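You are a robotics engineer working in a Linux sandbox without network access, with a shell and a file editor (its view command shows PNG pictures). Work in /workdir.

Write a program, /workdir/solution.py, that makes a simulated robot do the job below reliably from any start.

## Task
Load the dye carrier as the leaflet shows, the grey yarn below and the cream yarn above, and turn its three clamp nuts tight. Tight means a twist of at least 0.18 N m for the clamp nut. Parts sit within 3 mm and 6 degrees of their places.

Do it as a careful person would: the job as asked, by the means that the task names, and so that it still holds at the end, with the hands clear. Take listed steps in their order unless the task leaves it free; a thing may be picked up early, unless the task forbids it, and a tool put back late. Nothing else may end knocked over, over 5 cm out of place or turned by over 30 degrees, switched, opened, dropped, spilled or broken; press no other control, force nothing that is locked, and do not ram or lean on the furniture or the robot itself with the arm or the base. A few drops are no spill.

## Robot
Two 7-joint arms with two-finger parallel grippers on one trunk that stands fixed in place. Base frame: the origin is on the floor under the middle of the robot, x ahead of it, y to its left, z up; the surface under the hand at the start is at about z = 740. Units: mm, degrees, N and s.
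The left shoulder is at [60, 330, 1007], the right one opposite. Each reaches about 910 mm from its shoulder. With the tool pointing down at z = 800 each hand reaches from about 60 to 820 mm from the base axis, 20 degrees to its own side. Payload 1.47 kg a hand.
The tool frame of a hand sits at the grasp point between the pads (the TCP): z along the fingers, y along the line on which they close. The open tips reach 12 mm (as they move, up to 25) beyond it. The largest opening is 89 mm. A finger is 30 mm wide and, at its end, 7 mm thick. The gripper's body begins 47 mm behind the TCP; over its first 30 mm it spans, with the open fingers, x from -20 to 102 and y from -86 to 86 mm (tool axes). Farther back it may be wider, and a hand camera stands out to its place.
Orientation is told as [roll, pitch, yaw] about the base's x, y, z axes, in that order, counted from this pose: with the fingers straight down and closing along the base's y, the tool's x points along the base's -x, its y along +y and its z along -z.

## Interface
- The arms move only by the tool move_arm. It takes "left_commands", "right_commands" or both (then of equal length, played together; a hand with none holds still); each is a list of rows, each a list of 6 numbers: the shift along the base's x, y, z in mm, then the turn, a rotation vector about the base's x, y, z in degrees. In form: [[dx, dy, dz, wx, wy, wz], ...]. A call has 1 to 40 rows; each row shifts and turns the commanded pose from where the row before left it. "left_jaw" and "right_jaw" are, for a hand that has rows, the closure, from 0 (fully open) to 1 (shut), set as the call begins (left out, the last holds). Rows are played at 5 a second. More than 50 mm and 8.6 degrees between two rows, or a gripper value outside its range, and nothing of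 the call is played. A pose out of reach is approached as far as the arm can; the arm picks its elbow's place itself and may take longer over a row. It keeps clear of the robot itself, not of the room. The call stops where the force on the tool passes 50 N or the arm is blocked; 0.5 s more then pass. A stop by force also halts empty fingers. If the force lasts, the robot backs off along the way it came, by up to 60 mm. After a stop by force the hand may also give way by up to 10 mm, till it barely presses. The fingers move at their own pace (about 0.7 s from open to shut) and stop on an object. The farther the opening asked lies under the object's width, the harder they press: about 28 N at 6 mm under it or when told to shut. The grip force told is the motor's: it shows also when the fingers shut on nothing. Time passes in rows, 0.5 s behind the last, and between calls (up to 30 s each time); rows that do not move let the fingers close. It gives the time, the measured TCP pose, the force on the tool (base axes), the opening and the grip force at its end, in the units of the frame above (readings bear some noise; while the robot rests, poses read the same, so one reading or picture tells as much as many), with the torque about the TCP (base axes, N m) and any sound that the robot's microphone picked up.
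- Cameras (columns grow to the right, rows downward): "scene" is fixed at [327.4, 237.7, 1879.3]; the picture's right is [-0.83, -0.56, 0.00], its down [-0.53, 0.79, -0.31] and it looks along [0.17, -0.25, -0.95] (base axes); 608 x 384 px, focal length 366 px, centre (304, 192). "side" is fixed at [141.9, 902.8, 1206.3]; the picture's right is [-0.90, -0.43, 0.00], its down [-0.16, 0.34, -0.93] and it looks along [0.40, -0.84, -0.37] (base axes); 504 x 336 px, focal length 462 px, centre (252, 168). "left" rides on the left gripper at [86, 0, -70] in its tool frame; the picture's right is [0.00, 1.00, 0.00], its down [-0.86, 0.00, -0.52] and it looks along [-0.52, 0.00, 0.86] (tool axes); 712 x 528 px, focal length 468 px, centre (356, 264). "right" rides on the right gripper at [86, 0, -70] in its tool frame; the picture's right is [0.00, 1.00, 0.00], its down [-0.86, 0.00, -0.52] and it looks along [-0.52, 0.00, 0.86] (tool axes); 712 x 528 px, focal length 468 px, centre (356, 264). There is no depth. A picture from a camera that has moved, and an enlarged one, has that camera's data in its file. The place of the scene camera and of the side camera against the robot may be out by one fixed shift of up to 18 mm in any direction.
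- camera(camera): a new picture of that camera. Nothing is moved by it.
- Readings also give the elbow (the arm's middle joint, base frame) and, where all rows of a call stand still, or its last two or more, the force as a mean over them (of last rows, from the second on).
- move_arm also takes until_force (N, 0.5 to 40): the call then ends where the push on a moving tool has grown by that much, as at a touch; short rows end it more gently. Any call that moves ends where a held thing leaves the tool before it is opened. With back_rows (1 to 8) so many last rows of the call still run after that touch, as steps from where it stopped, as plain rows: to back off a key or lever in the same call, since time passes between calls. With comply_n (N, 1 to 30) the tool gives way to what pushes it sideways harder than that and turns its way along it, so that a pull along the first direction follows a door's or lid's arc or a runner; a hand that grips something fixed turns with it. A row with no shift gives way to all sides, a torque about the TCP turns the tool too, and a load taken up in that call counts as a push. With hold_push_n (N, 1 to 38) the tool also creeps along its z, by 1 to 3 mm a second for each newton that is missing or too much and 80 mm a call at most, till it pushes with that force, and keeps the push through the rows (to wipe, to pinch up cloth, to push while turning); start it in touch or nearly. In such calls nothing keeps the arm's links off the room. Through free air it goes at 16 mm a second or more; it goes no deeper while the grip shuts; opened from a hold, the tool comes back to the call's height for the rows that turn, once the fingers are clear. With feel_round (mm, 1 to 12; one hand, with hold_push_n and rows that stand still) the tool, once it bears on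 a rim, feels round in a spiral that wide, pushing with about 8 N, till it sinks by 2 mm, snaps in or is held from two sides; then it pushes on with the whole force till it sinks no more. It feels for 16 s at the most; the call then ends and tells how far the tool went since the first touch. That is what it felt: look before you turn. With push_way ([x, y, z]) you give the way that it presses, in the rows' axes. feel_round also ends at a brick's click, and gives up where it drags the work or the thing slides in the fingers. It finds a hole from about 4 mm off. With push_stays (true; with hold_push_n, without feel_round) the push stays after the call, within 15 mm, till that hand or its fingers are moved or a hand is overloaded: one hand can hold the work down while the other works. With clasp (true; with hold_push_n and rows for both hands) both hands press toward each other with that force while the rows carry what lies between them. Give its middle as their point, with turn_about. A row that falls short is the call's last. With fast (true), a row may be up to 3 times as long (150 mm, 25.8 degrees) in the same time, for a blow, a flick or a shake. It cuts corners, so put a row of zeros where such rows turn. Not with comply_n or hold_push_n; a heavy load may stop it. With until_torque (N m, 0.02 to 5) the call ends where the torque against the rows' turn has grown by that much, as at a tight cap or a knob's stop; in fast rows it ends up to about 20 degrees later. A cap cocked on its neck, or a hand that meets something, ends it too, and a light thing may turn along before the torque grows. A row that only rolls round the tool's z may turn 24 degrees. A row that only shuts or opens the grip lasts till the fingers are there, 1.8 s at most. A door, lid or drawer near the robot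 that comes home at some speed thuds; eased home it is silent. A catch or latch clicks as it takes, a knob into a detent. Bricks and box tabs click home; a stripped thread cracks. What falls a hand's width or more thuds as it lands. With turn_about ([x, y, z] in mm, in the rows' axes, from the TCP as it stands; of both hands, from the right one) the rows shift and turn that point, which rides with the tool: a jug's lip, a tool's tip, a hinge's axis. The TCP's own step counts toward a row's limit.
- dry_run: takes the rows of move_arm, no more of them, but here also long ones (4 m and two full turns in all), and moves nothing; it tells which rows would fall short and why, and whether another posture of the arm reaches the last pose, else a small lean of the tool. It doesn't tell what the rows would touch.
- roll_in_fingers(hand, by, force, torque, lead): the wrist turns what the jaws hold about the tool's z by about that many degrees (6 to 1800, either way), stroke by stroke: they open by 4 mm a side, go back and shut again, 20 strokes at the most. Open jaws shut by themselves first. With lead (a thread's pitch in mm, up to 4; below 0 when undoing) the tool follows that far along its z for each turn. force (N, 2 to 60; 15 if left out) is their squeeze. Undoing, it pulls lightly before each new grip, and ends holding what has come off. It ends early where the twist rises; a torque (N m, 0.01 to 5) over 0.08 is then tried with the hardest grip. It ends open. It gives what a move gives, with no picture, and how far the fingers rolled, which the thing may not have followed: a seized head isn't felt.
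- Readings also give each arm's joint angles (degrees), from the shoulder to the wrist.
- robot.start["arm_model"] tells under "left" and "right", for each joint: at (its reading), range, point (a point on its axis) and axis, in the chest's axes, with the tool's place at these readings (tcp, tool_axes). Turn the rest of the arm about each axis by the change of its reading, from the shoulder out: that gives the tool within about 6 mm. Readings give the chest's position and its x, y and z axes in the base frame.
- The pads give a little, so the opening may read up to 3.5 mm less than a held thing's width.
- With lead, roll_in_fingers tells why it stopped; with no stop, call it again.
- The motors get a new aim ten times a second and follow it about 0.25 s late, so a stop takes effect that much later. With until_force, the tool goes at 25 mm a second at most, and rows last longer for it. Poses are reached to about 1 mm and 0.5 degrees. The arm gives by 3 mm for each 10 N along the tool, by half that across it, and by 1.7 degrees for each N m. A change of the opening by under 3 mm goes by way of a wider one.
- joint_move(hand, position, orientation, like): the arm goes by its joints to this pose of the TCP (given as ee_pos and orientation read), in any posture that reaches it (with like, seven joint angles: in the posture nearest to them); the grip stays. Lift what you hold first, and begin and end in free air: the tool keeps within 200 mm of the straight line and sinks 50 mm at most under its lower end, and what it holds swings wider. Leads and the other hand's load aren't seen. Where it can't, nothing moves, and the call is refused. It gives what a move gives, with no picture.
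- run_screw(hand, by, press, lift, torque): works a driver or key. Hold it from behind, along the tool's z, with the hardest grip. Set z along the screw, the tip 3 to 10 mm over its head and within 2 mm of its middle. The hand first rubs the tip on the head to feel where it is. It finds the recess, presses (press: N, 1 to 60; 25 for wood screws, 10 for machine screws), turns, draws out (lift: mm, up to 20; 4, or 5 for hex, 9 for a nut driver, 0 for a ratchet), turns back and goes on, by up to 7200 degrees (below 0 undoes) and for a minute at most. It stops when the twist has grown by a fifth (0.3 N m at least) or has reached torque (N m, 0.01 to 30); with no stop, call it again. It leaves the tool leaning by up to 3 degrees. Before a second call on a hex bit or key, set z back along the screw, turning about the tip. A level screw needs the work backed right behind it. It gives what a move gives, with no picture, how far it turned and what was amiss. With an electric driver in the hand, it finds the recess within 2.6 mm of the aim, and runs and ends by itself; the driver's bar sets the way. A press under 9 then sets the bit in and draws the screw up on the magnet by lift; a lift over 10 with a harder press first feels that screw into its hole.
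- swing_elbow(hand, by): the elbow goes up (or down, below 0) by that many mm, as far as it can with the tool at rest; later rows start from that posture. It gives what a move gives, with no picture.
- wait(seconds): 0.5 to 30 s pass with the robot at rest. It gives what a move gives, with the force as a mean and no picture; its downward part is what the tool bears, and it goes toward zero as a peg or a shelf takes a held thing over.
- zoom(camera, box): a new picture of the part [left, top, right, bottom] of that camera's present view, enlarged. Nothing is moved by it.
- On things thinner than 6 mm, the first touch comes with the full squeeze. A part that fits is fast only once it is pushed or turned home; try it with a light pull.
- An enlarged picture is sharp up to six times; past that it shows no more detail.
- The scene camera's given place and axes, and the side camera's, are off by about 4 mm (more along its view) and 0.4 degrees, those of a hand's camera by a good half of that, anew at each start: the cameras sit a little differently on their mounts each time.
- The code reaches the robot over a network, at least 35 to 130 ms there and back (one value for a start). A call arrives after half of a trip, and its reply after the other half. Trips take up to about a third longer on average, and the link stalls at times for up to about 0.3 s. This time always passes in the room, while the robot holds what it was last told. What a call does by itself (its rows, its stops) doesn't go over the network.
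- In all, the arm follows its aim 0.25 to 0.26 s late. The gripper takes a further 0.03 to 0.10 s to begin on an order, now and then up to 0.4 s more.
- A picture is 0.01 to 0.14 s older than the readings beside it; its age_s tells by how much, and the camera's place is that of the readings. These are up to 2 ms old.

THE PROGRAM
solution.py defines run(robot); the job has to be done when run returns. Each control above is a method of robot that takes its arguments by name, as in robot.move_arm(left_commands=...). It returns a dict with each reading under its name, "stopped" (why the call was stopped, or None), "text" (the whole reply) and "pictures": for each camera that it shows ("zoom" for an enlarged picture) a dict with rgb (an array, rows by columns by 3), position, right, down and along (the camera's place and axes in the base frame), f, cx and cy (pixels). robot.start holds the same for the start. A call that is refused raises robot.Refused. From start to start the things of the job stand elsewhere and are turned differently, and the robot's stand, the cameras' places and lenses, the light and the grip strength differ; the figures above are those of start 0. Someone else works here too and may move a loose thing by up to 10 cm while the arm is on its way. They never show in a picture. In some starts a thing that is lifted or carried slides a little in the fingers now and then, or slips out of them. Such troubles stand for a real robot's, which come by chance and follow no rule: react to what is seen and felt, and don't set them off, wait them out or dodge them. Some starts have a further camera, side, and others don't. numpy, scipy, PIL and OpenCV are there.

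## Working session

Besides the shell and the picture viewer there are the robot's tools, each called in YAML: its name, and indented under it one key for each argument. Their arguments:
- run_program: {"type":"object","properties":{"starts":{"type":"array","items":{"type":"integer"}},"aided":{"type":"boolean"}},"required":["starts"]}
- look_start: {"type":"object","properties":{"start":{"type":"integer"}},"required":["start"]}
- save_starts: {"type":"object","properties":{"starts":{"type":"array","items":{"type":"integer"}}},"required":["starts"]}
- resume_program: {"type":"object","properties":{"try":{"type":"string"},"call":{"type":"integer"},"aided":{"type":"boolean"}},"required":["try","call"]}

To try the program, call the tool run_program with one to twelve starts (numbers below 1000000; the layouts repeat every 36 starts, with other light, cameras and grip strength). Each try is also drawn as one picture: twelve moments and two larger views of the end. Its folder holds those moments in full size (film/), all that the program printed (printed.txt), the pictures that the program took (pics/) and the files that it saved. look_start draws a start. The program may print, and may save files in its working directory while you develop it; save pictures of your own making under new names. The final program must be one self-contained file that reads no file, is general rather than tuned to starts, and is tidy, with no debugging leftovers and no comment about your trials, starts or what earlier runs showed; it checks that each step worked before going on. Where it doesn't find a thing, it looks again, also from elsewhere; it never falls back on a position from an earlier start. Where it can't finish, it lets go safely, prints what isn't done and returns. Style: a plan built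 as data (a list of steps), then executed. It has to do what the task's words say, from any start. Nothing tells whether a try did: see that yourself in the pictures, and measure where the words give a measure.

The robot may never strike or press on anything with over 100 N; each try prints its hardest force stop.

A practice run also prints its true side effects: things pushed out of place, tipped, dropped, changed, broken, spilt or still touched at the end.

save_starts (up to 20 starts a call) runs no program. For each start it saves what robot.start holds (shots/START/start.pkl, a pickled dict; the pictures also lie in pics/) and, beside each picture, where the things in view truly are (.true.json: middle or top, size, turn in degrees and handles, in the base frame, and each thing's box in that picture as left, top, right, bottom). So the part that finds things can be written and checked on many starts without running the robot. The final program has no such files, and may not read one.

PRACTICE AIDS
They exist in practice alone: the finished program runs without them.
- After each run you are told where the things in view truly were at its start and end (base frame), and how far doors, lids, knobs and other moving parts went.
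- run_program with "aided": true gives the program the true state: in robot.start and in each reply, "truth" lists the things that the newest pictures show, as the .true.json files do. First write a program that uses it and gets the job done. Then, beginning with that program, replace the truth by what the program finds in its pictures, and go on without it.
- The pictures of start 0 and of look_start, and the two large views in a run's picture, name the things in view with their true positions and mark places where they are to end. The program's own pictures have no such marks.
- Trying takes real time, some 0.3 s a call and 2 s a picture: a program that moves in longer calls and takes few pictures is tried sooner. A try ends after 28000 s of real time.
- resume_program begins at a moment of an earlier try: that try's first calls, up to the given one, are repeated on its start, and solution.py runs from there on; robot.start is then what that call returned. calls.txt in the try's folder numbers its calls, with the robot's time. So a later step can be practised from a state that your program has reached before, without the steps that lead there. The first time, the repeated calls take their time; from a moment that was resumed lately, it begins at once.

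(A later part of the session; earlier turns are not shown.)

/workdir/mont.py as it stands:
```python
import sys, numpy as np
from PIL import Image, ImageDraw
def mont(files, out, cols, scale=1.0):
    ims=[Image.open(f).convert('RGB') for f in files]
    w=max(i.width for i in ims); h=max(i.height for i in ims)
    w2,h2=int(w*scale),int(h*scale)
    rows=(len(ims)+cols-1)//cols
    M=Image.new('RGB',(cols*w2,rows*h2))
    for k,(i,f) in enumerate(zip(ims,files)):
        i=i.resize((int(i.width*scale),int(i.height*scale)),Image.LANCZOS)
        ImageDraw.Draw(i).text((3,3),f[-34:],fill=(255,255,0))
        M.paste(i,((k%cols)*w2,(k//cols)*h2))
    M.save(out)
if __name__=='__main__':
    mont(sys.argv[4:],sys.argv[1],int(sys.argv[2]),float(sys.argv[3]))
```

```bash
cd /workdir; D=$(ls -d runs/* | tail -1); cat $D/printed.txt; ls $D/pics | grep png | tr '\n' ' '
```

```text
[{'name': 'dye carrier', 'centre': [515.0, -10.0, 809.0], 'size': [250.0, 85.0, 138.0], 'yaw': -90.0, 'tilt': 0, 'foot_top_z': [740.0, 878.0]}]
go left [ 400.  400. 1050.] err [ 1.8  1.4 -2.1] [-0.2  0.   0. ] None F [0.6, -1.0, 0.1] [0.04, -0.03, 0.0] gap 89.1 0.1 J [43.8, -37.0, -41.6, 126.8, -23.6, 83.1, -168.7] t 1.9 []
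time_s: 1.9
left_ee_pos: [401.8, 401.4, 1047.9]
left_orientation: [-0.2, 0.0, 0.0]
left_ft_force: [0.6, -1.0, 0.1]
left_torque: [0.04, -0.03, 0.0]
left_finger_gap: 89.1
left_gripper_force: 0.1
left_joint angles: [43.8, -37.0, -41.6, 126.8, -23.6, 83.1, -168.7]
left_elbow: [-20.7, 456.3, 1264.8]
right_ee_pos: [423.2, -187.7, 1071.0]
right_orientation: [0.0, 0.0, 0.0]
right_ft_force: [-0.8, 0.2, -0.4]
right_torque: [0.01, 0.03, 0.0]
right_finger_gap: 88.8
right_gripper_force: 0.1
right_joint angles: [76.9, -26.1, -44.1, 116.8, -18.0, 82.9, -141.9]
right_elbow: [73.1, -431.7, 1288.2]
left joints allow a turn about the tool's z of: [60.0, -360.0]
chest position: [-0.0, -0.1, 1007.0]
chest axes: [[1.0, 0.0001, -0.0001], [-0.0001, 1.0, 0.0001], [0.0001, -0.0001, 1.0]]
go left [ 400.  400. 1050.] err [-0.4  0.3  0.1] [0. 0. 0.] None F [0.1, 0.5, 0.4] [0.01, -0.01, 0.02] gap 89.1 0.0 J [43.6, -37.3, -41.0, 126.8, -23.6, 83.7, -168.3] t 2.7 []
[ 399.7  400.2 1050.2] [0.0, 0.0, 0.0]
[ 399.7  400.2 1050.2] [0.0, 0.0, 0.0]
[ 399.7  400.2 1050.2] [0.0, 0.0, 0.0]
[ 399.2  399.1 1051.1] [0.0, 0.0, 0.0]
[ 399.2  399.1 1051.1] [0.0, 0.0, 0.0]
[ 399.5  400.1 1051.1] [0.0, 0.0, 0.0]
taken ['stopped', 'text', 'taken', 'truth', 'pictures']
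765 left hand would fall short: row 11, 12, 13, 14, 15, 16, 17 (row 11: joint 1, 7 at its end (1 is at the shoulder); short by 5.0 mm and 0.0 degrees; no clear posture reaches the last pose from here; it does with the tool turned by [0.0, -30.0, 0.0] degrees about the base axes) [('stopped', None), ('left hand would fall short', 'row 11, 12, 13, 14, 15, 16, 17 (row 11: joint 1, 7 at its end (1 is at the shoulder); short by 5.0 mm and 0.0 degrees; no clear posture reaches the last pose from here; it does with the tool turned by [0.0, -30.0, 0.0] degrees about the base axes)'), ('truth', [{'name': 'dye carrier', 'centre': [515.0, -10.0, 809.0], 'size': [250.0, 85.0, 138.0], 'yaw': -90.0, 'tilt': 0, 'foot_top_z': [740.0, 878.0]}, {'name': 'grey yarn package', 'centre': [614.0, 137.0, 761.0], 'size': [54.0, 54.0, 42.0], 'yaw': -30.0, 'tilt': 0, 'foot_top_z': [740.0, 782.0]}, {'name': 'grey yarn package', 'centre': [413.0, 117.0, 761.0], 'size': [54.0, 54.0, 42.0], 'yaw': -22.0, 'tilt': 0, 'foot_top_z': [740.0, 782.0]}, {'name': 'grey yarn package', 'centre': [506.0, 294.0, 770.0], 'size': [54.0, 54.0, 42.0], 'yaw': -76.0, 'tilt': 0, 'foot_top_z': [749.0, 791.0]}, {'name': 'cream yarn package', 'centre': [626.0, 327.0, 770.0], 'size': [54.0, 54.0, 42.0], 'yaw': 144.0, 'tilt': 0, 'foot_top_z': [749.0, 791.0]}, {'name': 'cream yarn package', 'centre': [637.0, 439.0, 766.0], 'size': [54.0, 54.0, 42.0], 'yaw': -124.0, 'tilt': 13, 'foot_top_z': [738.0, 795.0]}, {'name': 'cream yarn package', 'centre': [373.0, -7.0, 761.0], 'size': [54.0, 54.0, 42.0], 'yaw': 7.0, 'tilt': 0, 'foot_top_z': [740.0, 782.0]}, {'name': 'steel seat', 'centre': [320.0, -88.0, 746.0], 'size': [36.0, 34.0, 13.0], 'yaw': -153.0, 'tilt': 0, 'foot_top_z': [740.0, 753.0]}, {'name': 'red spacer', 'centre': [403.0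, -99.0, 744.0], 'size': [48.0, 48.0, 9.0], 'yaw': -104.0, 'tilt': 0, 'foot_top_z': [740.0, 749.0]}, {'name': 'steel seat', 'centre': [640.0, -121.0, 746.0], 'size': [36.0, 34.0, 13.0], 'yaw': 95.0, 'tilt': 0, 'foot_top_z': [740.0, 753.0]}, {'name': 'red spacer', 'centre': [623.0, -200.0, 751.0], 'size': [48.0, 48.0, 9.0], 'yaw': 13.0, 'tilt': 16, 'foot_top_z': [738.0, 763.0]}, {'name': 'steel seat', 'centre': [490.0, -178.0, 746.0], 'size': [36.0, 34.0, 13.0], 'yaw': 32.0, 'tilt': 0, 'foot_top_z': [740.0, 753.0]}, {'name': 'red spacer', 'centre': [377.0, -207.0, 753.0], 'size': [48.0, 48.0, 9.0], 'yaw': -165.0, 'tilt': 21, 'foot_top_z': [738.0, 767.0]}, {'name': 'clamp nut', 'centre': [626.0, -501.0, 750.0], 'size': [42.0, 40.0, 21.0], 'yaw': -132.0, 'tilt': 0, 'foot_top_z': [740.0, 761.0]}, {'name': 'clamp nut', 'centre': [330.0, -386.0, 750.0], 'size': [42.0, 40.0, 21.0], 'yaw': 121.0, 'tilt': 0, 'foot_top_z': [740.0, 761.0]}, {'name': 'clamp nut', 'centre': [673.0, -295.0, 750.0], 'size': [42.0, 40.0, 21.0], 'yaw': 175.0, 'tilt': 0, 'foot_top_z': [740.0, 761.0]}]), ('pictures', {})]
900 left hand would fall short: row 8, 9, 10, 11, 12, 13, 14, 15, 16, 17 (row 8: joint 1, 7 at its end (1 is at the shoulder); short by 5.0 mm and 0.0 degrees; no clear posture reaches the last pose from here; it does with the tool turned by [0.0, -30.0, 0.0] degrees about the base axes) [('stopped', None), ('left hand would fall short', 'row 8, 9, 10, 11, 12, 13, 14, 15, 16, 17 (row 8: joint 1, 7 at its end (1 is at the shoulder); short by 5.0 mm and 0.0 degrees; no clear posture reaches the last pose from here; it does with the tool turned by [0.0, -30.0, 0.0] degrees about the base axes)'), ('truth', [{'name': 'dye carrier', 'centre': [515.0, -10.0, 809.0], 'size': [250.0, 85.0, 138.0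], 'yaw': -90.0, 'tilt': 0, 'foot_top_z': [740.0, 878.0]}, {'name': 'grey yarn package', 'centre': [614.0, 137.0, 761.0], 'size': [54.0, 54.0, 42.0], 'yaw': -30.0, 'tilt': 0, 'foot_top_z': [740.0, 782.0]}, {'name': 'grey yarn package', 'centre': [413.0, 117.0, 761.0], 'size': [54.0, 54.0, 42.0], 'yaw': -22.0, 'tilt': 0, 'foot_top_z': [740.0, 782.0]}, {'name': 'grey yarn package', 'centre': [506.0, 294.0, 770.0], 'size': [54.0, 54.0, 42.0], 'yaw': -76.0, 'tilt': 0, 'foot_top_z': [749.0, 791.0]}, {'name': 'cream yarn package', 'centre': [626.0, 327.0, 770.0], 'size': [54.0, 54.0, 42.0], 'yaw': 144.0, 'tilt': 0, 'foot_top_z': [749.0, 791.0]}, {'name': 'cream yarn package', 'centre': [637.0, 439.0, 766.0], 'size': [54.0, 54.0, 42.0], 'yaw': -124.0, 'tilt': 13, 'foot_top_z': [738.0, 795.0]}, {'name': 'cream yarn package', 'centre': [373.0, -7.0, 761.0], 'size': [54.0, 54.0, 42.0], 'yaw': 7.0, 'tilt': 0, 'foot_top_z': [740.0, 782.0]}, {'name': 'steel seat', 'centre': [320.0, -88.0, 746.0], 'size': [36.0, 34.0, 13.0], 'yaw': -153.0, 'tilt': 0, 'foot_top_z': [740.0, 753.0]}, {'name': 'red spacer', 'centre': [403.0, -99.0, 744.0], 'size': [48.0, 48.0, 9.0], 'yaw': -104.0, 'tilt': 0, 'foot_top_z': [740.0, 749.0]}, {'name': 'steel seat', 'centre': [640.0, -121.0, 746.0], 'size': [36.0, 34.0, 13.0], 'yaw': 95.0, 'tilt': 0, 'foot_top_z': [740.0, 753.0]}, {'name': 'red spacer', 'centre': [623.0, -200.0, 751.0], 'size': [48.0, 48.0, 9.0], 'yaw': 13.0, 'tilt': 16, 'foot_top_z': [738.0, 763.0]}, {'name': 'steel seat', 'centre': [490.0, -178.0, 746.0], 'size': [36.0, 34.0, 13.0], 'yaw': 32.0, 'tilt': 0, 'foot_top_z': [740.0, 753.0]}, {'name': 'red spacer', 'centre': [377.0, -207.0, 753.0], 'size': [48.0, 48.0, 9.0], 'yaw': -165.0, 'tilt': 21, 'foot_top_z': [738.0, 767.0]}, {'name': 'clamp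 nut', 'centre': [626.0, -501.0, 750.0], 'size': [42.0, 40.0, 21.0], 'yaw': -132.0, 'tilt': 0, 'foot_top_z': [740.0, 761.0]}, {'name': 'clamp nut', 'centre': [330.0, -386.0, 750.0], 'size': [42.0, 40.0, 21.0], 'yaw': 121.0, 'tilt': 0, 'foot_top_z': [740.0, 761.0]}, {'name': 'clamp nut', 'centre': [673.0, -295.0, 750.0], 'size': [42.0, 40.0, 21.0], 'yaw': 175.0, 'tilt': 0, 'foot_top_z': [740.0, 761.0]}]), ('pictures', {})]
935 left hand would fall short: row 6, 7, 8, 9, 10, 11, 12, 13, 14, 15, 16, 17 (row 6: joint 1, 7 at its end (1 is at the shoulder); short by 5.0 mm and 0.0 degrees; no clear posture reaches the last pose from here; it does with the tool turned by [0.0, -30.0, 0.0] degrees about the base axes) [('stopped', None), ('left hand would fall short', 'row 6, 7, 8, 9, 10, 11, 12, 13, 14, 15, 16, 17 (row 6: joint 1, 7 at its end (1 is at the shoulder); short by 5.0 mm and 0.0 degrees; no clear posture reaches the last pose from here; it does with the tool turned by [0.0, -30.0, 0.0] degrees about the base axes)'), ('truth', [{'name': 'dye carrier', 'centre': [515.0, -10.0, 809.0], 'size': [250.0, 85.0, 138.0], 'yaw': -90.0, 'tilt': 0, 'foot_top_z': [740.0, 878.0]}, {'name': 'grey yarn package', 'centre': [614.0, 137.0, 761.0], 'size': [54.0, 54.0, 42.0], 'yaw': -30.0, 'tilt': 0, 'foot_top_z': [740.0, 782.0]}, {'name': 'grey yarn package', 'centre': [413.0, 117.0, 761.0], 'size': [54.0, 54.0, 42.0], 'yaw': -22.0, 'tilt': 0, 'foot_top_z': [740.0, 782.0]}, {'name': 'grey yarn package', 'centre': [506.0, 294.0, 770.0], 'size': [54.0, 54.0, 42.0], 'yaw': -76.0, 'tilt': 0, 'foot_top_z': [749.0, 791.0]}, {'name': 'cream yarn package', 'centre': [626.0, 327.0, 770.0], 'size': [54.0, 54.0, 42.0], 'yaw': 144.0, 'tilt': 0, 'foot_top_z': [749.0, 791.0]}, {'name': 'cream yarn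 package', 'centre': [637.0, 439.0, 766.0], 'size': [54.0, 54.0, 42.0], 'yaw': -124.0, 'tilt': 13, 'foot_top_z': [738.0, 795.0]}, {'name': 'cream yarn package', 'centre': [373.0, -7.0, 761.0], 'size': [54.0, 54.0, 42.0], 'yaw': 7.0, 'tilt': 0, 'foot_top_z': [740.0, 782.0]}, {'name': 'steel seat', 'centre': [320.0, -88.0, 746.0], 'size': [36.0, 34.0, 13.0], 'yaw': -153.0, 'tilt': 0, 'foot_top_z': [740.0, 753.0]}, {'name': 'red spacer', 'centre': [403.0, -99.0, 744.0], 'size': [48.0, 48.0, 9.0], 'yaw': -104.0, 'tilt': 0, 'foot_top_z': [740.0, 749.0]}, {'name': 'steel seat', 'centre': [640.0, -121.0, 746.0], 'size': [36.0, 34.0, 13.0], 'yaw': 95.0, 'tilt': 0, 'foot_top_z': [740.0, 753.0]}, {'name': 'red spacer', 'centre': [623.0, -200.0, 751.0], 'size': [48.0, 48.0, 9.0], 'yaw': 13.0, 'tilt': 16, 'foot_top_z': [738.0, 763.0]}, {'name': 'steel seat', 'centre': [490.0, -178.0, 746.0], 'size': [36.0, 34.0, 13.0], 'yaw': 32.0, 'tilt': 0, 'foot_top_z': [740.0, 753.0]}, {'name': 'red spacer', 'centre': [377.0, -207.0, 753.0], 'size': [48.0, 48.0, 9.0], 'yaw': -165.0, 'tilt': 21, 'foot_top_z': [738.0, 767.0]}, {'name': 'clamp nut', 'centre': [626.0, -501.0, 750.0], 'size': [42.0, 40.0, 21.0], 'yaw': -132.0, 'tilt': 0, 'foot_top_z': [740.0, 761.0]}, {'name': 'clamp nut', 'centre': [330.0, -386.0, 750.0], 'size': [42.0, 40.0, 21.0], 'yaw': 121.0, 'tilt': 0, 'foot_top_z': [740.0, 761.0]}, {'name': 'clamp nut', 'centre': [673.0, -295.0, 750.0], 'size': [42.0, 40.0, 21.0], 'yaw': 175.0, 'tilt': 0, 'foot_top_z': [740.0, 761.0]}]), ('pictures', {})]
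go left [ 400.  400. 1050.] err [-0.9 -1.7  1.5] [0.  0.1 0. ] None F [0.2, 1.3, -0.9] [0.04, 0.01, 0.0] gap 89.1 0.0 J [21.9, -29.5, -26.0, 127.5, -12.7, 79.8, -88.8] t 11.2 []
go right [ 420. -250. 1050.] err [ 0.  -0.6  0.2] [0.1 0.  0.1] None F [0.3, 1.3, -0.8] [0.02, -0.02, -0.04] gap 88.8 0.1 J [71.0, -33.7, -45.0, 123.4, -23.2, 82.4, -145.6] t 12.2 []
go right [ 650. -450.  900.] err [1.2 2.1 0.7] [0.1 0.1 0.1] None F [0.2, 0.1, 0.4] [-0.05, 0.0, -0.01] gap 88.8 0.1 J [125.0, -46.7, -117.1, 86.2, -42.4, 73.5, -167.3] t 14.4 []
go right [ 720. -450.  775.] err [-0.1 -1.3 -0.3] [0.  0.  0.1] None F [0.2, 0.2, 0.0] [-0.03, -0.06, 0.0] gap 88.8 0.1 J [140.4, -66.0, -127.5, 67.2, -50.7, 69.3, -168.3] t 16.6 []
jaw 0 88.8 0.1 [-0.3, 0.4, 0.3] [ 720.  -451.6  774.2]
touch 0 [ 719.  -450.9  752.2] [0.5, -0.8, 0.5] 88.8 stopped in row 24 (right hand): the force on the tool changed by as much as was asked; the commanded pose now lies on the row's line, as far along as the tool got
go right [ 720. -450.  775.] err [-0.1  0.1  0.8] [0. 0. 0.] None F [-0.4, 0.4, 0.3] [0.01, 0.0, 0.0] gap 70.8 0.0 J [140.1, -66.2, -126.7, 67.2, -51.4, 69.6, -167.9] t 25.1 []
jaw 0.2 70.8 0.1 [0.7, 1.7, -0.4] [ 719.8 -449.9  775.5]
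touch 0.2 [ 719.3 -450.   758.3] [-0.5, -0.1, 0.0] 70.8 stopped in row 20 (right hand): the force on the tool changed by as much as was asked; the commanded pose now lies on the row's line, as far along as the tool got
go right [ 720. -450.  775.] err [ 1.   0.2 -0.9] [0.  0.  0.1] None F [-0.8, -1.5, -0.2] [-0.01, 0.0, -0.01] gap 62.3 0.1 J [140.3, -66.8, -126.4, 66.6, -52.0, 69.9, -167.9] t 32.0 []
jaw 0.3 62.3 0.0 [-0.7, 0.2, 0.0] [ 720.9 -449.8  774. ]
touch 0.3 [ 720.7 -450.4  760.6] [0.6, 0.1, -0.1] 62.9 stopped in row 19 (right hand): the force on the tool changed by as much as was asked; the commanded pose now lies on the row's line, as far along as the tool got
go right [ 720. -450.  775.] err [-0.7 -0.2  0. ] [0.  0.  0.1] None F [-0.4, 0.3, 0.4] [-0.01, -0.03, -0.01] gap 53.3 0.1 J [139.7, -66.7, -125.8, 67.2, -52.5, 70.0, -167.6] t 38.2 []
jaw 0.4 53.3 0.0 [-0.3, 0.1, 1.0] [ 719.7 -450.1  775.5]
touch 0.4 [ 720.3 -450.1  762.4] [0.0, 0.0, 0.8] 53.3 stopped in row 16 (right hand): the force on the tool changed by as much as was asked; the commanded pose now lies on the row's line, as far along as the tool got
go right [ 720. -450.  775.] err [-0.9  0.5 -0.3] [0. 0. 0.] None F [-0.6, -0.2, 0.6] [0.01, 0.01, -0.03] gap 44.8 0.2 J [139.5, -66.9, -125.4, 67.4, -52.9, 70.1, -167.3] t 44.3 []
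jaw 0.5 44.8 0.1 [0.0, 0.2, -0.4] [ 719.1 -449.5  774.6]
touch 0.5 [ 719.6 -449.5  763.4] [0.2, -0.2, 0.3] 44.8 stopped in row 14 (right hand): the force on the tool changed by as much as was asked; the commanded pose now lies on the row's line, as far along as the tool got
go right [ 720. -450.  775.] err [ 0.6  0.3 -0.2] [0.  0.  0.1] None F [-0.1, 0.1, 0.0] [-0.03, 0.0, -0.01] gap 35.7 0.0 J [139.7, -67.3, -125.1, 66.7, -53.2, 70.5, -167.4] t 50.1 []
jaw 0.6 35.7 0.0 [-0.3, -0.2, 1.0] [ 720.6 -449.8  774.8]
touch 0.6 [ 720.6 -449.8  764.3] [-0.9, 0.9, 0.3] 35.7 stopped in row 12 (right hand): the force on the tool changed by as much as was asked; the commanded pose now lies on the row's line, as far along as the tool got
go right [ 720. -450.  775.] err [-0.4 -0.1 -0.3] [0. 0. 0.] None F [0.8, 0.6, 0.2] [-0.01, -0.01, 0.01] gap 26.6 0.0 J [139.3, -67.3, -124.7, 67.1, -53.6, 70.5, -167.3] t 55.5 []
jaw 0.7 26.6 0.1 [-1.1, 0.4, 0.5] [ 719.6 -450.   774.7]
touch 0.7 [ 719.6 -450.4  765.1] [-0.6, 0.4, 0.9] 26.6 stopped in row 12 (right hand): the force on the tool changed by as much as was asked; the commanded pose now lies on the row's line, as far along as the tool got
go right [ 720. -450.  775.] err [-0.3  0.9 -0.6] [0.  0.1 0. ] None F [-0.1, -0.4, 0.2] [0.0, 0.0, 0.02] gap 0.0 22.8 J [139.3, -67.4, -124.5, 67.1, -53.8, 70.7, -167.1] t 60.5 []
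jaw 1.0 0.0 22.6 [-0.6, -0.2, 0.2] [ 719.9 -449.1  774.6]
touch 1.0 [ 720.1 -450.5  764.5] [-0.9, 0.5, 0.4] 0.0 stopped in row 15 (right hand): the force on the tool changed by as much as was asked; the commanded pose now lies on the row's line, as far along as the tool got
time_s: 65.0
left_ee_pos: [399.1, 398.5, 1051.6]
left_orientation: [0.1, 0.0, 89.8]
left_ft_force: [0.0, 0.9, 0.8]
left_torque: [0.0, 0.0, -0.03]
left_finger_gap: 89.1
left_gripper_force: 0.0
left_joint angles: [22.0, -29.5, -26.1, 127.4, -12.7, 79.8, -89.0]
left_elbow: [-25.5, 390.8, 1285.5]
right_ee_pos: [720.1, -450.5, 764.5]
right_orientation: [0.0, 0.1, 0.0]
right_ft_force: [-0.9, 0.5, 0.4]
right_torque: [0.03, -0.01, 0.02]
right_finger_gap: 0.0
right_gripper_force: 22.8
right_joint angles: [139.5, -68.5, -124.8, 66.7, -54.4, 70.0, -167.1]
right_elbow: [306.8, -479.0, 1086.6]
right joints allow a turn about the tool's z of: [360.0, -10.0]
chest position: [-0.0, -0.0, 1007.0]
chest axes: [[1.0, 0.0, 0.0], [0.0, 1.0, 0.0], [0.0, 0.0, 1.0]]
stopped in row 15 (right hand): the force on the tool changed by as much as was asked; the commanded pose now lies on the row's line, as far along as the tool got
go right [ 720. -450.  900.] err [-1.8  1.6 -0.5] [-0.  -0.3 -0.3] None F [-0.3, -0.3, 0.7] [-0.01, 0.0, -0.02] gap 88.7 0.0 J [139.4, -59.6, -117.9, 61.1, -50.2, 83.5, -169.1] t 66.5 []
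go right [ 420. -400. 1050.] err [ 0.5 -2.2 -0.1] [-0.2 -0.1  0.1] None F [0.8, -0.2, 0.6] [0.0, 0.02, 0.03] gap 88.7 0.0 J [63.5, -45.3, -52.3, 122.4, -34.5, 89.4, -158.6] t 68.9 []
go left [515. -10. 930.] err [0.6 2.2 0.3] [ 0.2  0.1 -0.4] None F [0.1, -0.1, 0.2] [0.04, 0.0, 0.01] gap 89.1 0.1 J [44.7, 20.6, -9.5, 96.5, 3.6, 63.3, -146.2] t 71.9 []
[ 85.92   0.24 -69.15] [-0.52  0.    0.86]
go left [515. -10. 930.] err [-0.6 -2.2  0. ] [-0.1  -0.17  0.4 ] None F [-0.1, 0.3, 0.2] [0.01, 0.02, 0.0] gap 89.1 0.1 J [52.5, 21.4, -18.3, 96.4, 7.4, 63.2, -87.4] t 74.4 []
[ 85.35   0.38 -70.2 ] [-0.52  0.    0.86]
go left [515. -10. 930.] err [0.6 0.9 0.8] [-0.17 -0.1  -0.  ] None F [-0.4, -0.6, 0.2] [-0.03, -0.02, 0.01] gap 89.1 0.1 J [60.4, 22.5, -28.0, 96.5, 11.6, 63.7, -31.0] t 76.8 []
[ 85.69  -0.2  -69.8 ] [-0.52  0.    0.85]
go left [515. -10. 930.] err [-0.5 -0.5 -0.7] [ 0.1  0.5 -0.2] None F [0.6, 0.5, 0.4] [-0.01, 0.02, 0.0] gap 89.1 0.0 J [67.9, 25.1, -37.5, 95.6, 16.7, 65.4, 25.7] t 79.4 []
[ 85.79  -0.02 -70.15] [-0.52 -0.    0.85]
go left [ 515.  -10. 1000.] err [ 1.  -0.9  0.3] [-0.2 -0.   0.2] None F [1.3, -0.2, 0.0] [0.01, 0.04, 0.01] gap 89.1 0.0 J [67.1, 22.2, -37.8, 87.5, 14.0, 75.0, 27.9] t 80.6 []
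[ 85.8    0.45 -71.2 ] [-0.52 -0.    0.86]
go left [ 515.  -10. 1000.] err [-0.2  1.   0.3] [-0.4  0.1 -0.2] None F [-0.7, -1.1, 0.2] [0.04, 0.01, 0.02] gap 89.1 0.1 J [57.1, 19.4, -24.8, 88.5, 8.7, 73.8, -59.2] t 83.9 []
[ 85.29   0.23 -70.11] [-0.52  0.    0.86]
go left [ 515.  -10. 1000.] err [-0.7  0.   0.4] [ 0.1 -0.1  0.1] None F [0.0, -0.1, -0.4] [0.0, 0.01, 0.04] gap 89.1 0.0 J [48.5, 18.5, -14.1, 88.3, 4.5, 73.7, -146.0] t 87.2 []
[ 85.38   0.37 -69.75] [-0.52  0.    0.86]
000_left.png 000_right.png 000_scene.png 000_side.png 010_left.png 021_right.png 026_right.png 031_right.png 036_right.png 041_right.png 046_right.png 051_right.png 056_right.png 063_left.png 064_zoom.png 066_left.png 067_zoom.png 069_left.png 071_zoom.png 073_left.png 074_zoom.png 076_left.png 077_zoom.png 080_left.png 081_zoom.png 083_left.png 084_zoom.png 
```

```bash
cd /workdir; D=runs/005_start4/pics; python3 mont.py v/a.png 3 0.8 $D/{021_right,036_right,046_right,063_left,064_zoom,069_left,073_left,074_zoom,080_left}.png
```

```text
(no output)
```

View /workdir/v/a.png

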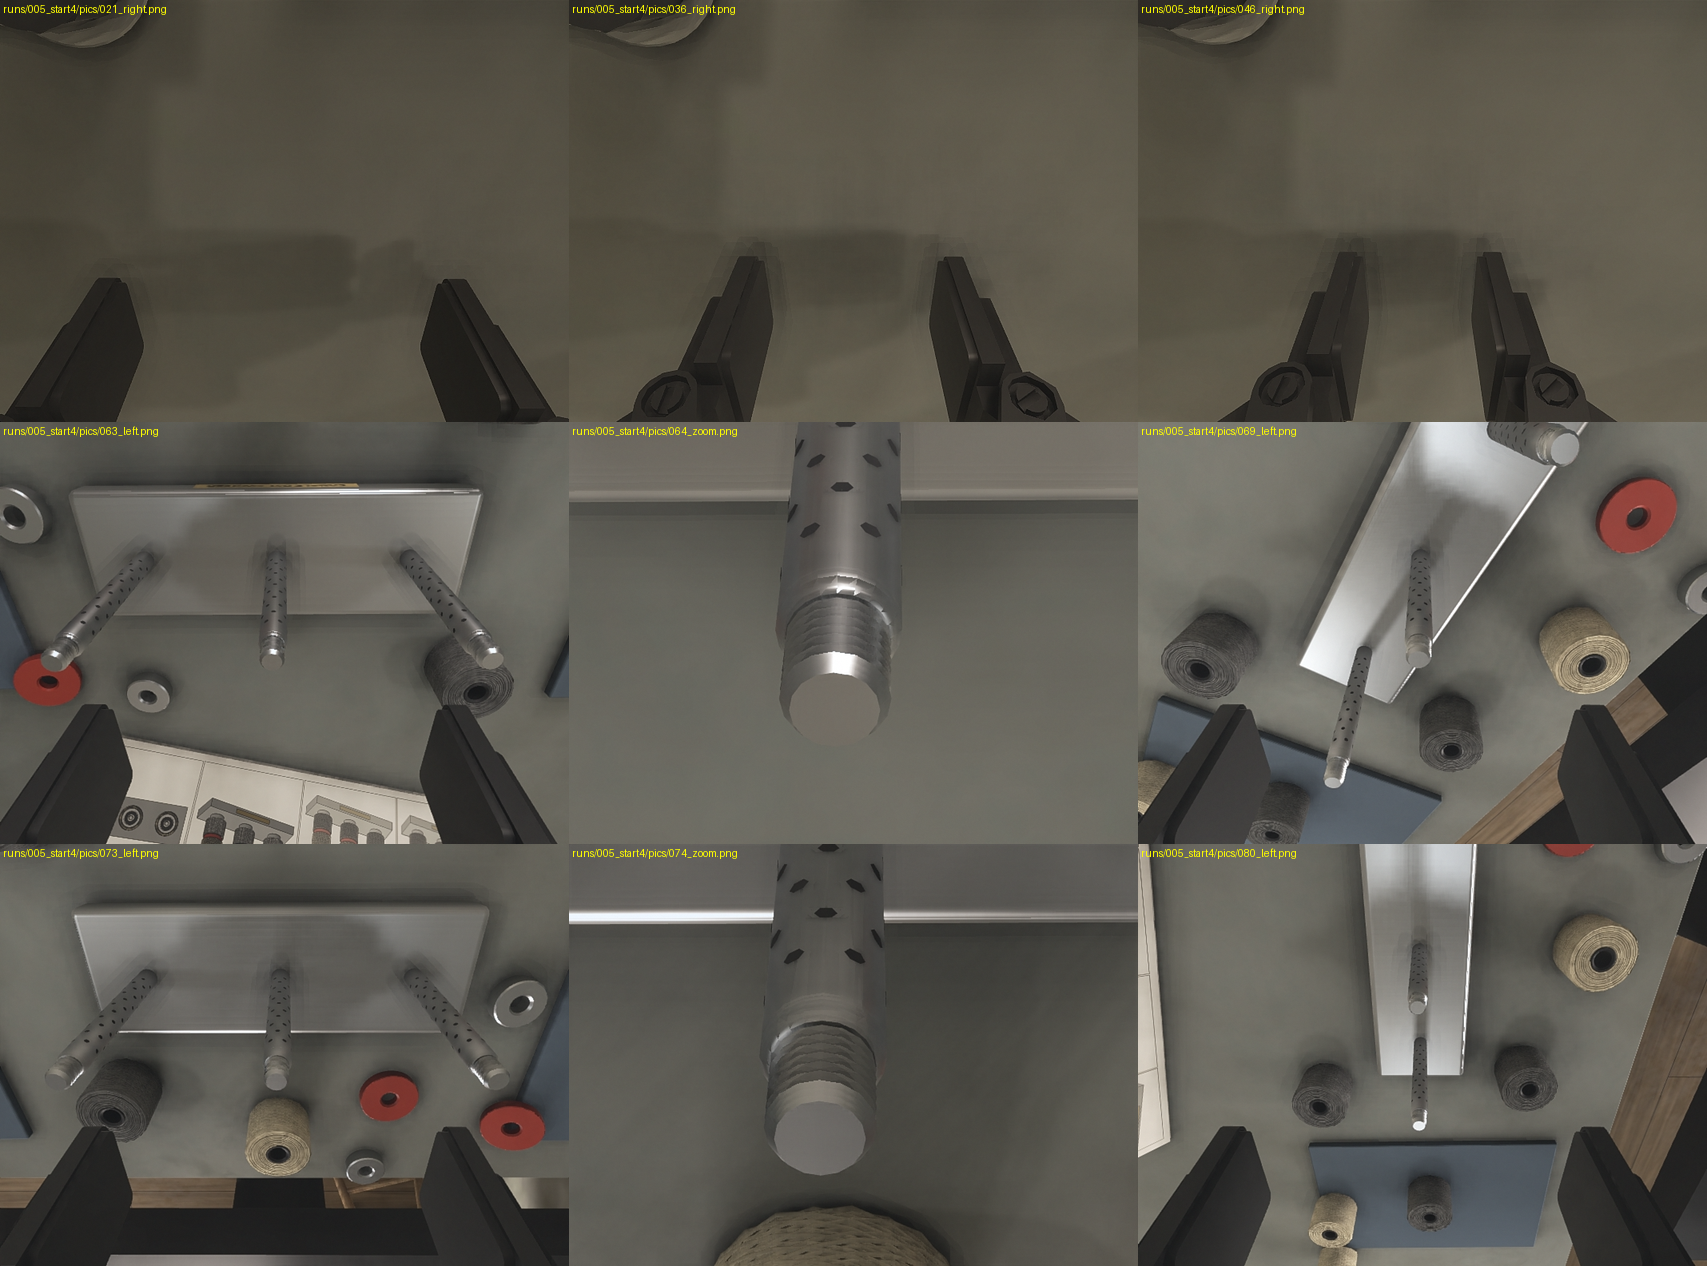

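```bash
cd /workdir; cat > base0.py <<'E'
import numpy as np, pickle, json
from scipy.spatial.transform import Rotation as Rot
np.set_printoptions(precision=1,suppress=True,linewidth=160)
R0=np.diag([-1.,1,-1])
def ori(yaw,pitch=0,roll=0): return Rot.from_euler('xyz',[roll,pitch,yaw],degrees=True).as_matrix()@R0
class H:
    def __init__(s,robot,side):
        s.r=robot; s.s=side; s.last=robot.start; s.sync()
    def sync(s): s.cp=s.p; s.cR=s.R
    @property
    def p(s): return np.array(s.last[s.s+'_ee_pos'])
    @property
    def R(s):
        o=s.last[s.s+'_orientation']; return ori(o[2],o[1],o[0])
    def rows(s,p,R,step=45,ang=8):
        d=np.array(p)-s.cp; w=Rot.from_matrix(R@s.cR.T).as_rotvec(degrees=True)
        n=int(max(1,np.ceil(np.linalg.norm(d)/step),np.ceil(np.linalg.norm(w)/ang)))
        return [list(np.r_[d,w]/n)]*n
    def cmd(s,rows,jaw=None,**k):
        k[s.s+'_commands']=[[float(a) for a in r] for r in rows]
        if jaw is not None: k[s.s+'_jaw']=jaw
        s.last=s.r.move_arm(**k); return s.last
    def show(s,tag):
        r=s.last
        print(tag,s.p,'err',s.p-s.cp,'F',r[s.s+'_ft_force'],r[s.s+'_torque'],'gap',r[s.s+'_finger_gap'],r[s.s+'_gripper_force'],'J7',r[s.s+'_joint angles'][6],'t',r['time_s'],(r['stopped'] or '')[:80],r.get('sound',''))
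    def go(s,p,R=None,jaw=None,step=45,show=False,**k):
        R=s.cR if R is None else R
        r=s.cmd(s.rows(p,R,step)+[[0]*6],jaw,**k)
        s.cp=np.array(p,float); s.cR=R
        if show or r['stopped']: s.show('go')
        if r['stopped']: s.sync()
        return r
    def jaw(s,j):
        r=s.cmd([[0]*6],j); s.show('jaw'); return r
    def cam(s):
        pc=s.r.camera(camera=s.s)['pictures'][s.s]
        return pc
    def zoom(s,P,w=60):
        pc=s.cam(); P=np.array(P)-pc['position']
        u=pc['cx']+pc['f']*(P@pc['right'])/(P@pc['along']); v=pc['cy']+pc['f']*(P@pc['down'])/(P@pc['along'])
        return s.r.zoom(camera=s.s,box=[int(max(0,u-w)),int(max(0,v-w*.74)),int(min(712,u+w)),int(min(528,v+w*.74))])
def tail(r):
    return ' | '.join(l for l in r['text'].split('\n') if not l.startswith(('left_','right_','chest','time_s')))
E
cat base0.py - > solution.py <<'E'
def run(robot):
    L=H(robot,'left'); A=H(robot,'right')
    L.go([400,400,1050],ori(90))
    Y=ori(-90)
    A.go([450,-200,1000],Y)
    S=np.array([515,-10,0.])
    for name,xy,zg,w,zin,zrel in (('seat',(490,-178),766,35,915,820),('grey',(413,117),785,54,935,834),('red',(403,-99),764.5,48,915,836),('cream',(373,-7),785,54,935,866),('nut',(673,-295),771,30,920,885)):
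        P=np.array([*xy,0.])
        A.go(P+[0,0,940],Y,jaw=1-(w+22)/88.8); A.go(P+[0,0,zg+30]); A.go(P+[0,0,zg],step=10)
        pc=A.cam(); print(name,'cam err',pc['position']-A.cR@[85.6,0,-70]-A.cp)
        A.jaw(1.0)
        A.go(P+[0,0,940],show=True); A.go(S+[0,0,940]); A.go(S+[0,0,zin],show=True)
        pc=A.cam(); print('cam err',pc['position']-A.cR@[85.6,0,-70]-A.cp)
        r=A.go(S+[0,0,zrel],step=4,until_force=5,show=True); print(tail(r))
        A.cam()
        if name=='nut': break
        A.go(A.cp+[0,0,1.])
        r=A.jaw(1-(w+12)/88.8); print(tail(r))
        A.go(S+[0,0,940]); A.cam()
    robot.zoom(camera='side',box=[200,100,360,220])
    for i in range(4):
        r=robot.roll_in_fingers(hand='right',by=360,force=15,torque=0.3,lead=1.5); A.last=r; A.show('roll'); print(tail(r))
        A.cam()
    A.sync(); A.go(S+[0,0,960]); A.cam()
E
```

```text
(no output)
```

run_program:
  starts: [4]
  aided: true

```text
start 4: the program ran to its end; ended at 203 s after 84 calls; force stops 0; side effects: none; picture: runs/006_start4/film.png
truly, at the start (base frame, mm): dye carrier middle [515.0, -10.0, 809.0], turned -90.0 degrees; grey yarn package middle [614.0, 137.0, 761.0], turned -30.0 degrees; grey yarn package middle [413.0, 117.0, 761.0], turned -22.0 degrees; grey yarn package middle [506.0, 294.0, 770.0], turned -76.0 degrees; cream yarn package middle [626.0, 327.0, 770.0], turned 144.0 degrees; cream yarn package middle [637.0, 439.0, 766.0], turned -124.0 degrees; cream yarn package middle [373.0, -7.0, 761.0], turned 7.0 degrees; steel seat middle [320.0, -88.0, 746.0], turned -153.0 degrees; red spacer middle [403.0, -99.0, 744.0], turned -104.0 degrees; steel seat middle [640.0, -121.0, 746.0], turned 95.0 degrees;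 red spacer middle [623.0, -200.0, 751.0], turned 13.0 degrees; steel seat middle [490.0, -178.0, 746.0], turned 32.0 degrees; red spacer middle [377.0, -207.0, 753.0], turned -165.0 degrees; clamp nut middle [626.0, -501.0, 750.0], turned -132.0 degrees; clamp nut middle [330.0, -386.0, 750.0], turned 121.0 degrees; clamp nut middle [673.0, -295.0, 750.0], turned 175.0 degrees
truly, at the end (base frame, mm): dye carrier middle [515.0, -10.0, 809.0], turned -90.0 degrees; grey yarn package middle [614.0, 137.0, 761.0], turned -30.0 degrees; grey yarn package middle [516.0, -9.0, 798.0], turned -21.0 degrees; grey yarn package middle [506.0, 294.0, 770.0], turned -76.0 degrees; cream yarn package middle [626.0, 327.0, 770.0], turned 144.0 degrees; cream yarn package middle [637.0, 439.0, 766.0], turned -124.0 degrees; cream yarn package middle [515.0, -9.0, 849.0], turned 8.0 degrees; steel seat middle [320.0, -88.0, 746.0], turned -153.0 degrees; red spacer middle [516.0, -10.0, 823.0], turned -105.0 degrees; steel seat middle [640.0, -121.0, 746.0], turned 95.0 degrees; red spacer middle [623.0, -200.0, 751.0], turned 13.0 degrees; steel seat middle [515.0, -10.0, 770.0], turned 31.0 degrees; red spacer middle [377.0, -207.0, 753.0], turned -165.0 degrees; clamp nut middle [626.0, -501.0, 750.0], turned -132.0 degrees; clamp nut middle [330.0, -386.0, 750.0], turned 121.0 degrees; clamp nut middle [515.0, -10.0, 882.0], turned 170.0 degrees
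right joints allow a turn about the tool's z of: [270.0, -120.0]
cream cam err [ 1.6 -0.8 -0.3]
jaw [374.3  -7.7 784.1] err [ 1.3 -0.7 -0.9] F [-0.5, -0.3, 0.3] [0.0, -0.02, 0.04] gap 53.0 27.7 J7 -55.2 t 72.1  
go [371.6  -8.3 939.3] err [-1.4 -1.3 -0.7] F [0.0, -0.5, 0.1] [0.01, 0.02, 0.01] gap 53.0 28.0 J7 -42.6 t 73.7  
go [513.9 -12.5 934.7] err [-1.1 -2.5 -0.3] F [-0.6, -0.4, -0.8] [0.02, -0.03, -0.05] gap 53.0 27.4 J7 -64.7 t 76.4  
cam err [-1.1 -2.1  0.4]
go [514.7 -10.2 871.9] err [-0.3 -0.2  5.9] F [-0.9, -1.3, 0.9] [0.02, 0.04, 0.02] gap 53.0 27.6 J7 -66.6 t 80.9 stopped in row 19 (right hand): the force on the tool changed by as much as was  
right joints allow a turn about the tool's z of: [270.0, -120.0] | stopped in row 19 (right hand): the force on the tool changed by as much as was asked; the commanded pose now lies on the row's line, as far along as the tool got
jaw [515.1 -10.2 873.1] err [0.4 0.  0.2] F [0.8, 0.7, -0.5] [-0.01, 0.02, 0.0] gap 66.1 0.0 J7 -66.5 t 83.0  
right joints allow a turn about the tool's z of: [270.0, -120.0]
nut cam err [0.4 0.2 0.9]
jaw [ 673.1 -295.1  771. ] err [ 0.1 -0.1  0. ] F [0.8, 0.3, 0.4] [-0.02, 0.01, -0.01] gap 31.7 27.7 J7 -104.2 t 91.0  
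go [ 674.9 -294.9  939.9] err [ 1.9  0.1 -0.1] F [0.0, -0.7, 0.4] [0.02, -0.01, 0.0] gap 31.7 27.9 J7 -99.4 t 92.6  
go [516.8 -10.4 917.7] err [ 1.8 -0.4 -2.3] F [-0.8, -0.3, 0.1] [-0.02, -0.02, 0.0] gap 31.7 27.8 J7 -64.8 t 96.0  
cam err [ 2.   0.1 -1.7]
go [515.3  -9.3 908.2] err [ 0.3  0.7 23.2] F [-0.3, -0.1, 0.4] [0.04, 0.05, 0.03] gap 31.7 28.2 J7 -64.8 t 97.7 stopped in row 4 (right hand): the force on the tool changed by as much as was a 
right joints allow a turn about the tool's z of: [260.0, -120.0] | stopped in row 4 (right hand): the force on the tool changed by as much as was asked; the commanded pose now lies on the row's line, as far along as the tool got
roll [514.8  -9.8 906.7] err [-0.5 -0.5 -1.5] F [0.1, -0.6, 1.1] [0.01, -0.01, 0.01] gap 47.7 0.1 J7 113.7 t 117.1  
fingers rolled: 360.0 | strokes: 3
roll [515.   -9.9 905.4] err [-0.3 -0.6 -2.8] F [0.1, 0.7, 0.2] [0.01, 0.01, 0.0] gap 47.7 0.0 J7 120.0 t 145.2  
fingers rolled: 360.0 | strokes: 3
roll [515.2 -10.1 904.2] err [-0.1 -0.8 -4. ] F [1.1, 0.2, 0.5] [0.03, 0.01, 0.0] gap 47.7 0.1 J7 122.4 t 173.0  
fingers rolled: 360.0 | strokes: 3
roll [515.5 -10.1 903.6] err [ 0.2 -0.8 -4.6] F [0.5, -0.2, -0.2] [0.01, 0.04, 0.01] gap 47.7 0.1 J7 123.7 t 201.0  
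fingers rolled: 360.0 | strokes: 3
```

```bash
cd /workdir; D=$(ls -d runs/* | tail -1); head -c 4500 $D/printed.txt; ls $D/pics | grep png | tr '\n' ' '
```

```text
seat cam err [0.3 0.7 0.3]
jaw [ 490.2 -177.5  765.5] err [ 0.2  0.5 -0.5] F [-0.7, 0.7, -0.3] [0.01, -0.02, 0.03] gap 35.6 28.2 J7 -86.7 t 12.6  
go [ 489.8 -176.9  939.6] err [-0.2  1.1 -0.4] F [0.7, -0.4, -0.8] [-0.01, 0.04, -0.03] gap 35.6 27.6 J7 -69.8 t 14.2  
go [514.   -9.4 915. ] err [-1.   0.6  0. ] F [0.7, -0.4, -1.1] [-0.02, -0.02, -0.03] gap 35.6 27.8 J7 -64.3 t 17.0  
cam err [-0.9  1.   0.7]
go [514.8  -8.9 831.4] err [-0.2  1.1 11.4] F [0.1, -0.3, 0.0] [-0.02, -0.01, -0.04] gap 35.6 27.7 J7 -67.7 t 22.4 stopped in row 23 (right hand): the force on the tool changed by as much as was  
right joints allow a turn about the tool's z of: [270.0, -120.0] | stopped in row 23 (right hand): the force on the tool changed by as much as was asked; the commanded pose now lies on the row's line, as far along as the tool got
jaw [514.6  -9.8 832.1] err [-0.2 -0.9 -0.3] F [-0.3, 0.3, -0.2] [0.0, 0.01, 0.0] gap 47.2 0.0 J7 -67.7 t 24.5  
right joints allow a turn about the tool's z of: [270.0, -120.0]
grey cam err [-0.2 -0.8  2.3]
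jaw [413.5 115.7 787. ] err [ 0.5 -1.3  2. ] F [-1.5, -0.2, -0.4] [0.02, 0.01, -0.01] gap 52.8 28.0 J7 -51.0 t 32.5  
go [414.  116.3 940.3] err [ 1.  -0.7  0.3] F [0.2, 0.0, -0.7] [0.04, -0.01, 0.01] gap 52.8 27.5 J7 -46.2 t 34.1  
go [514.9 -11.7 934.8] err [-0.1 -1.7 -0.2] F [-0.2, -0.5, -0.7] [-0.04, 0.03, 0.02] gap 52.8 27.9 J7 -63.8 t 36.8  
cam err [-0.4 -1.4  0.3]
go [514.8 -10.8 834.1] err [-0.2 -0.8  0.1] F [-0.2, -0.1, -0.6] [0.04, -0.02, -0.03] gap 52.8 27.6 J7 -66.8 t 42.9  
right joints allow a turn about the tool's z of: [270.0, -120.0]
jaw [514.9 -10.7 835.3] err [-0.1 -0.7  0.3] F [-0.2, 0.2, -0.1] [0.01, -0.01, 0.0] gap 65.9 0.0 J7 -66.7 t 45.1  
right joints allow a turn about the tool's z of: [270.0, -120.0]
red cam err [-0.3  0.3  0.1]
jaw [403.2 -99.3 763.9] err [ 0.2 -0.3 -0.6] F [-0.8, -0.2, 0.3] [0.01, 0.03, 0.0] gap 46.4 27.6 J7 -68.4 t 53.1  
go [ 403.4 -101.4  937.4] err [ 0.4 -2.4 -2.6] F [0.2, 0.8, 0.0] [0.02, 0.02, 0.01] gap 46.4 27.6 J7 -51.0 t 54.7  
go [514.4 -10.9 914.5] err [-0.6 -0.9 -0.5] F [0.4, -0.2, -0.7] [0.0, 0.0, 0.0] gap 46.4 28.0 J7 -65.0 t 57.4  
cam err [-1.2 -0.1  0.3]
go [514.8 -10.3 842.9] err [-0.2 -0.3  6.9] F [0.4, 1.2, 0.9] [0.02, 0.0, 0.01] gap 46.4 27.4 J7 -68.0 t 62.1 stopped in row 20 (right hand): the force on the tool changed by as much as was  
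right joints allow a turn about the tool's z of: [270.0, -120.0] | stopped in row 20 (right hand): the force on the tool changed by as much as was asked; the commanded pose now lies on the row's line, as far along as the tool got
jaw [514.5 -10.  843.8] err [-0.3  0.3 -0.1] F [0.9, 0.7, 0.2] [-0.02, -0.02, 0.02] gap 60.5 0.2 J7 -68.0 t 64.3  
right joints allow a turn about the tool's z of: [270.0, -120.0]
cream cam err [ 1.6 -0.8 -0.3]
jaw [374.3  -7.7 784.1] err [ 1.3 -0.7 -0.9] F [-0.5, -0.3, 0.3] [0.0, -0.02, 0.04] gap 53.0 27.7 J7 -55.2 t 72.1  
go [371.6  -8.3 939.3] err [-1.4 -1.3 -0.7] F [0.0, -0.5, 0.1] [0.01, 0.02, 0.01] gap 53.0 28.0 J7 -42.6 t 73.7  
go [513.9 -12.5 934.7] err [-1.1 -2.5 -0.3] F [-0.6, -0.4, -0.8] [0.02, -0.03, -0.05] gap 53.0 27.4 J7 -64.7 t 76.4  
cam err [-1.1 -2.1  0.4]
go [514.7 -10.2 871.9] err [-0.3 -0.2  5.9] F [-0.9, -1.3, 0.9] [0.02, 0.04, 0.02] gap 53.0 27.6 J7 -66.6 t 80.9 stopped in row 19 (right hand): the force on the tool changed by as much as was  
right joints allow a turn about the tool's z of: [270.0, -120.0] | stopped in row 19 (right hand): the force on the tool changed by as much as was asked; the commanded pose now lies on the row's line, as far along as the tool got
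jaw [515.1 -10.2 873.1] err [0.4 0.  0.2] F [0.8, 0.7, -0.5] [-0.01, 0.02, 0.0] gap 66.1 0.0 J7 -66.5 t 83.0  
right joints allow a turn about the tool's z of: [270.0, -120.0]
nut cam err [0.4 0.2 0.9]
jaw [ 673.1 -295.1  771. ] err [ 0.1 -0.1  0. ] F [0.8, 0.3, 0.4] [-0.02, 0.01, -0.01] gap 31.7 27.7 J7 -104.2 t 91.0  
go [ 674.9 -294.9  939.9] err [ 1.9  0.1 -0.1] F [0.0, -0.7, 0.4] [0.02, -0.01, 0.0] gap 31.7 27.9 J7 -99.4 t 92.6  
go [516.8 -10.4 917.7] err [ 1.8 -0.4 -2.3] F [-0.8, -0.3, 0.1] [-0.02, -0.02, 0.0] gap 31.7 27.8 J7 -64.8 t 96.0  
cam err [ 2.   0.1 -1.7]
go [515.3  -9.3 908.2] err [ 0.3  0.7 23.2] F [-0.3, -0.1, 0.4] [0.04, 0.05, 0.03] gap 31.7 28.2 J7 -64.8 t 97.7 stopped in row 4 (right hand): the force on the tool changed by as much as was a 
right joints allow a turn about the tool's z of: [260.0, -120.0] | stopped in row 4 (right hand): the force on the000_left.png 000_right.png 000_scene.png 000_side.png 007_right.png 013_right.png 016_right.png 020_right.png 025_right.png 031_right.png 034_right.png 038_right.png 043_right.png 049_right.png 052_right.png 056_right.png 061_right.png 067_right.png 070_right.png 074_right.png 079_right.png 085_right.png 087_right.png 089_zoom.png 092_right.png 095_right.png 098_right.png 101_right.png 103_right.png 
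```

```bash
cd /workdir; D=runs/006_start4/pics; python3 mont.py v/a.png 4 0.65 $D/{007,013,016,020,031,034,038,049,052,067,070,074,079,085,087,103}_right.png; tail -4 runs/006_start4/calls.txt
```

```text
81 201.0 s roll_in_fingers
82 201.1 s camera
83 202.4 s move_arm
84 202.5 s camera
```

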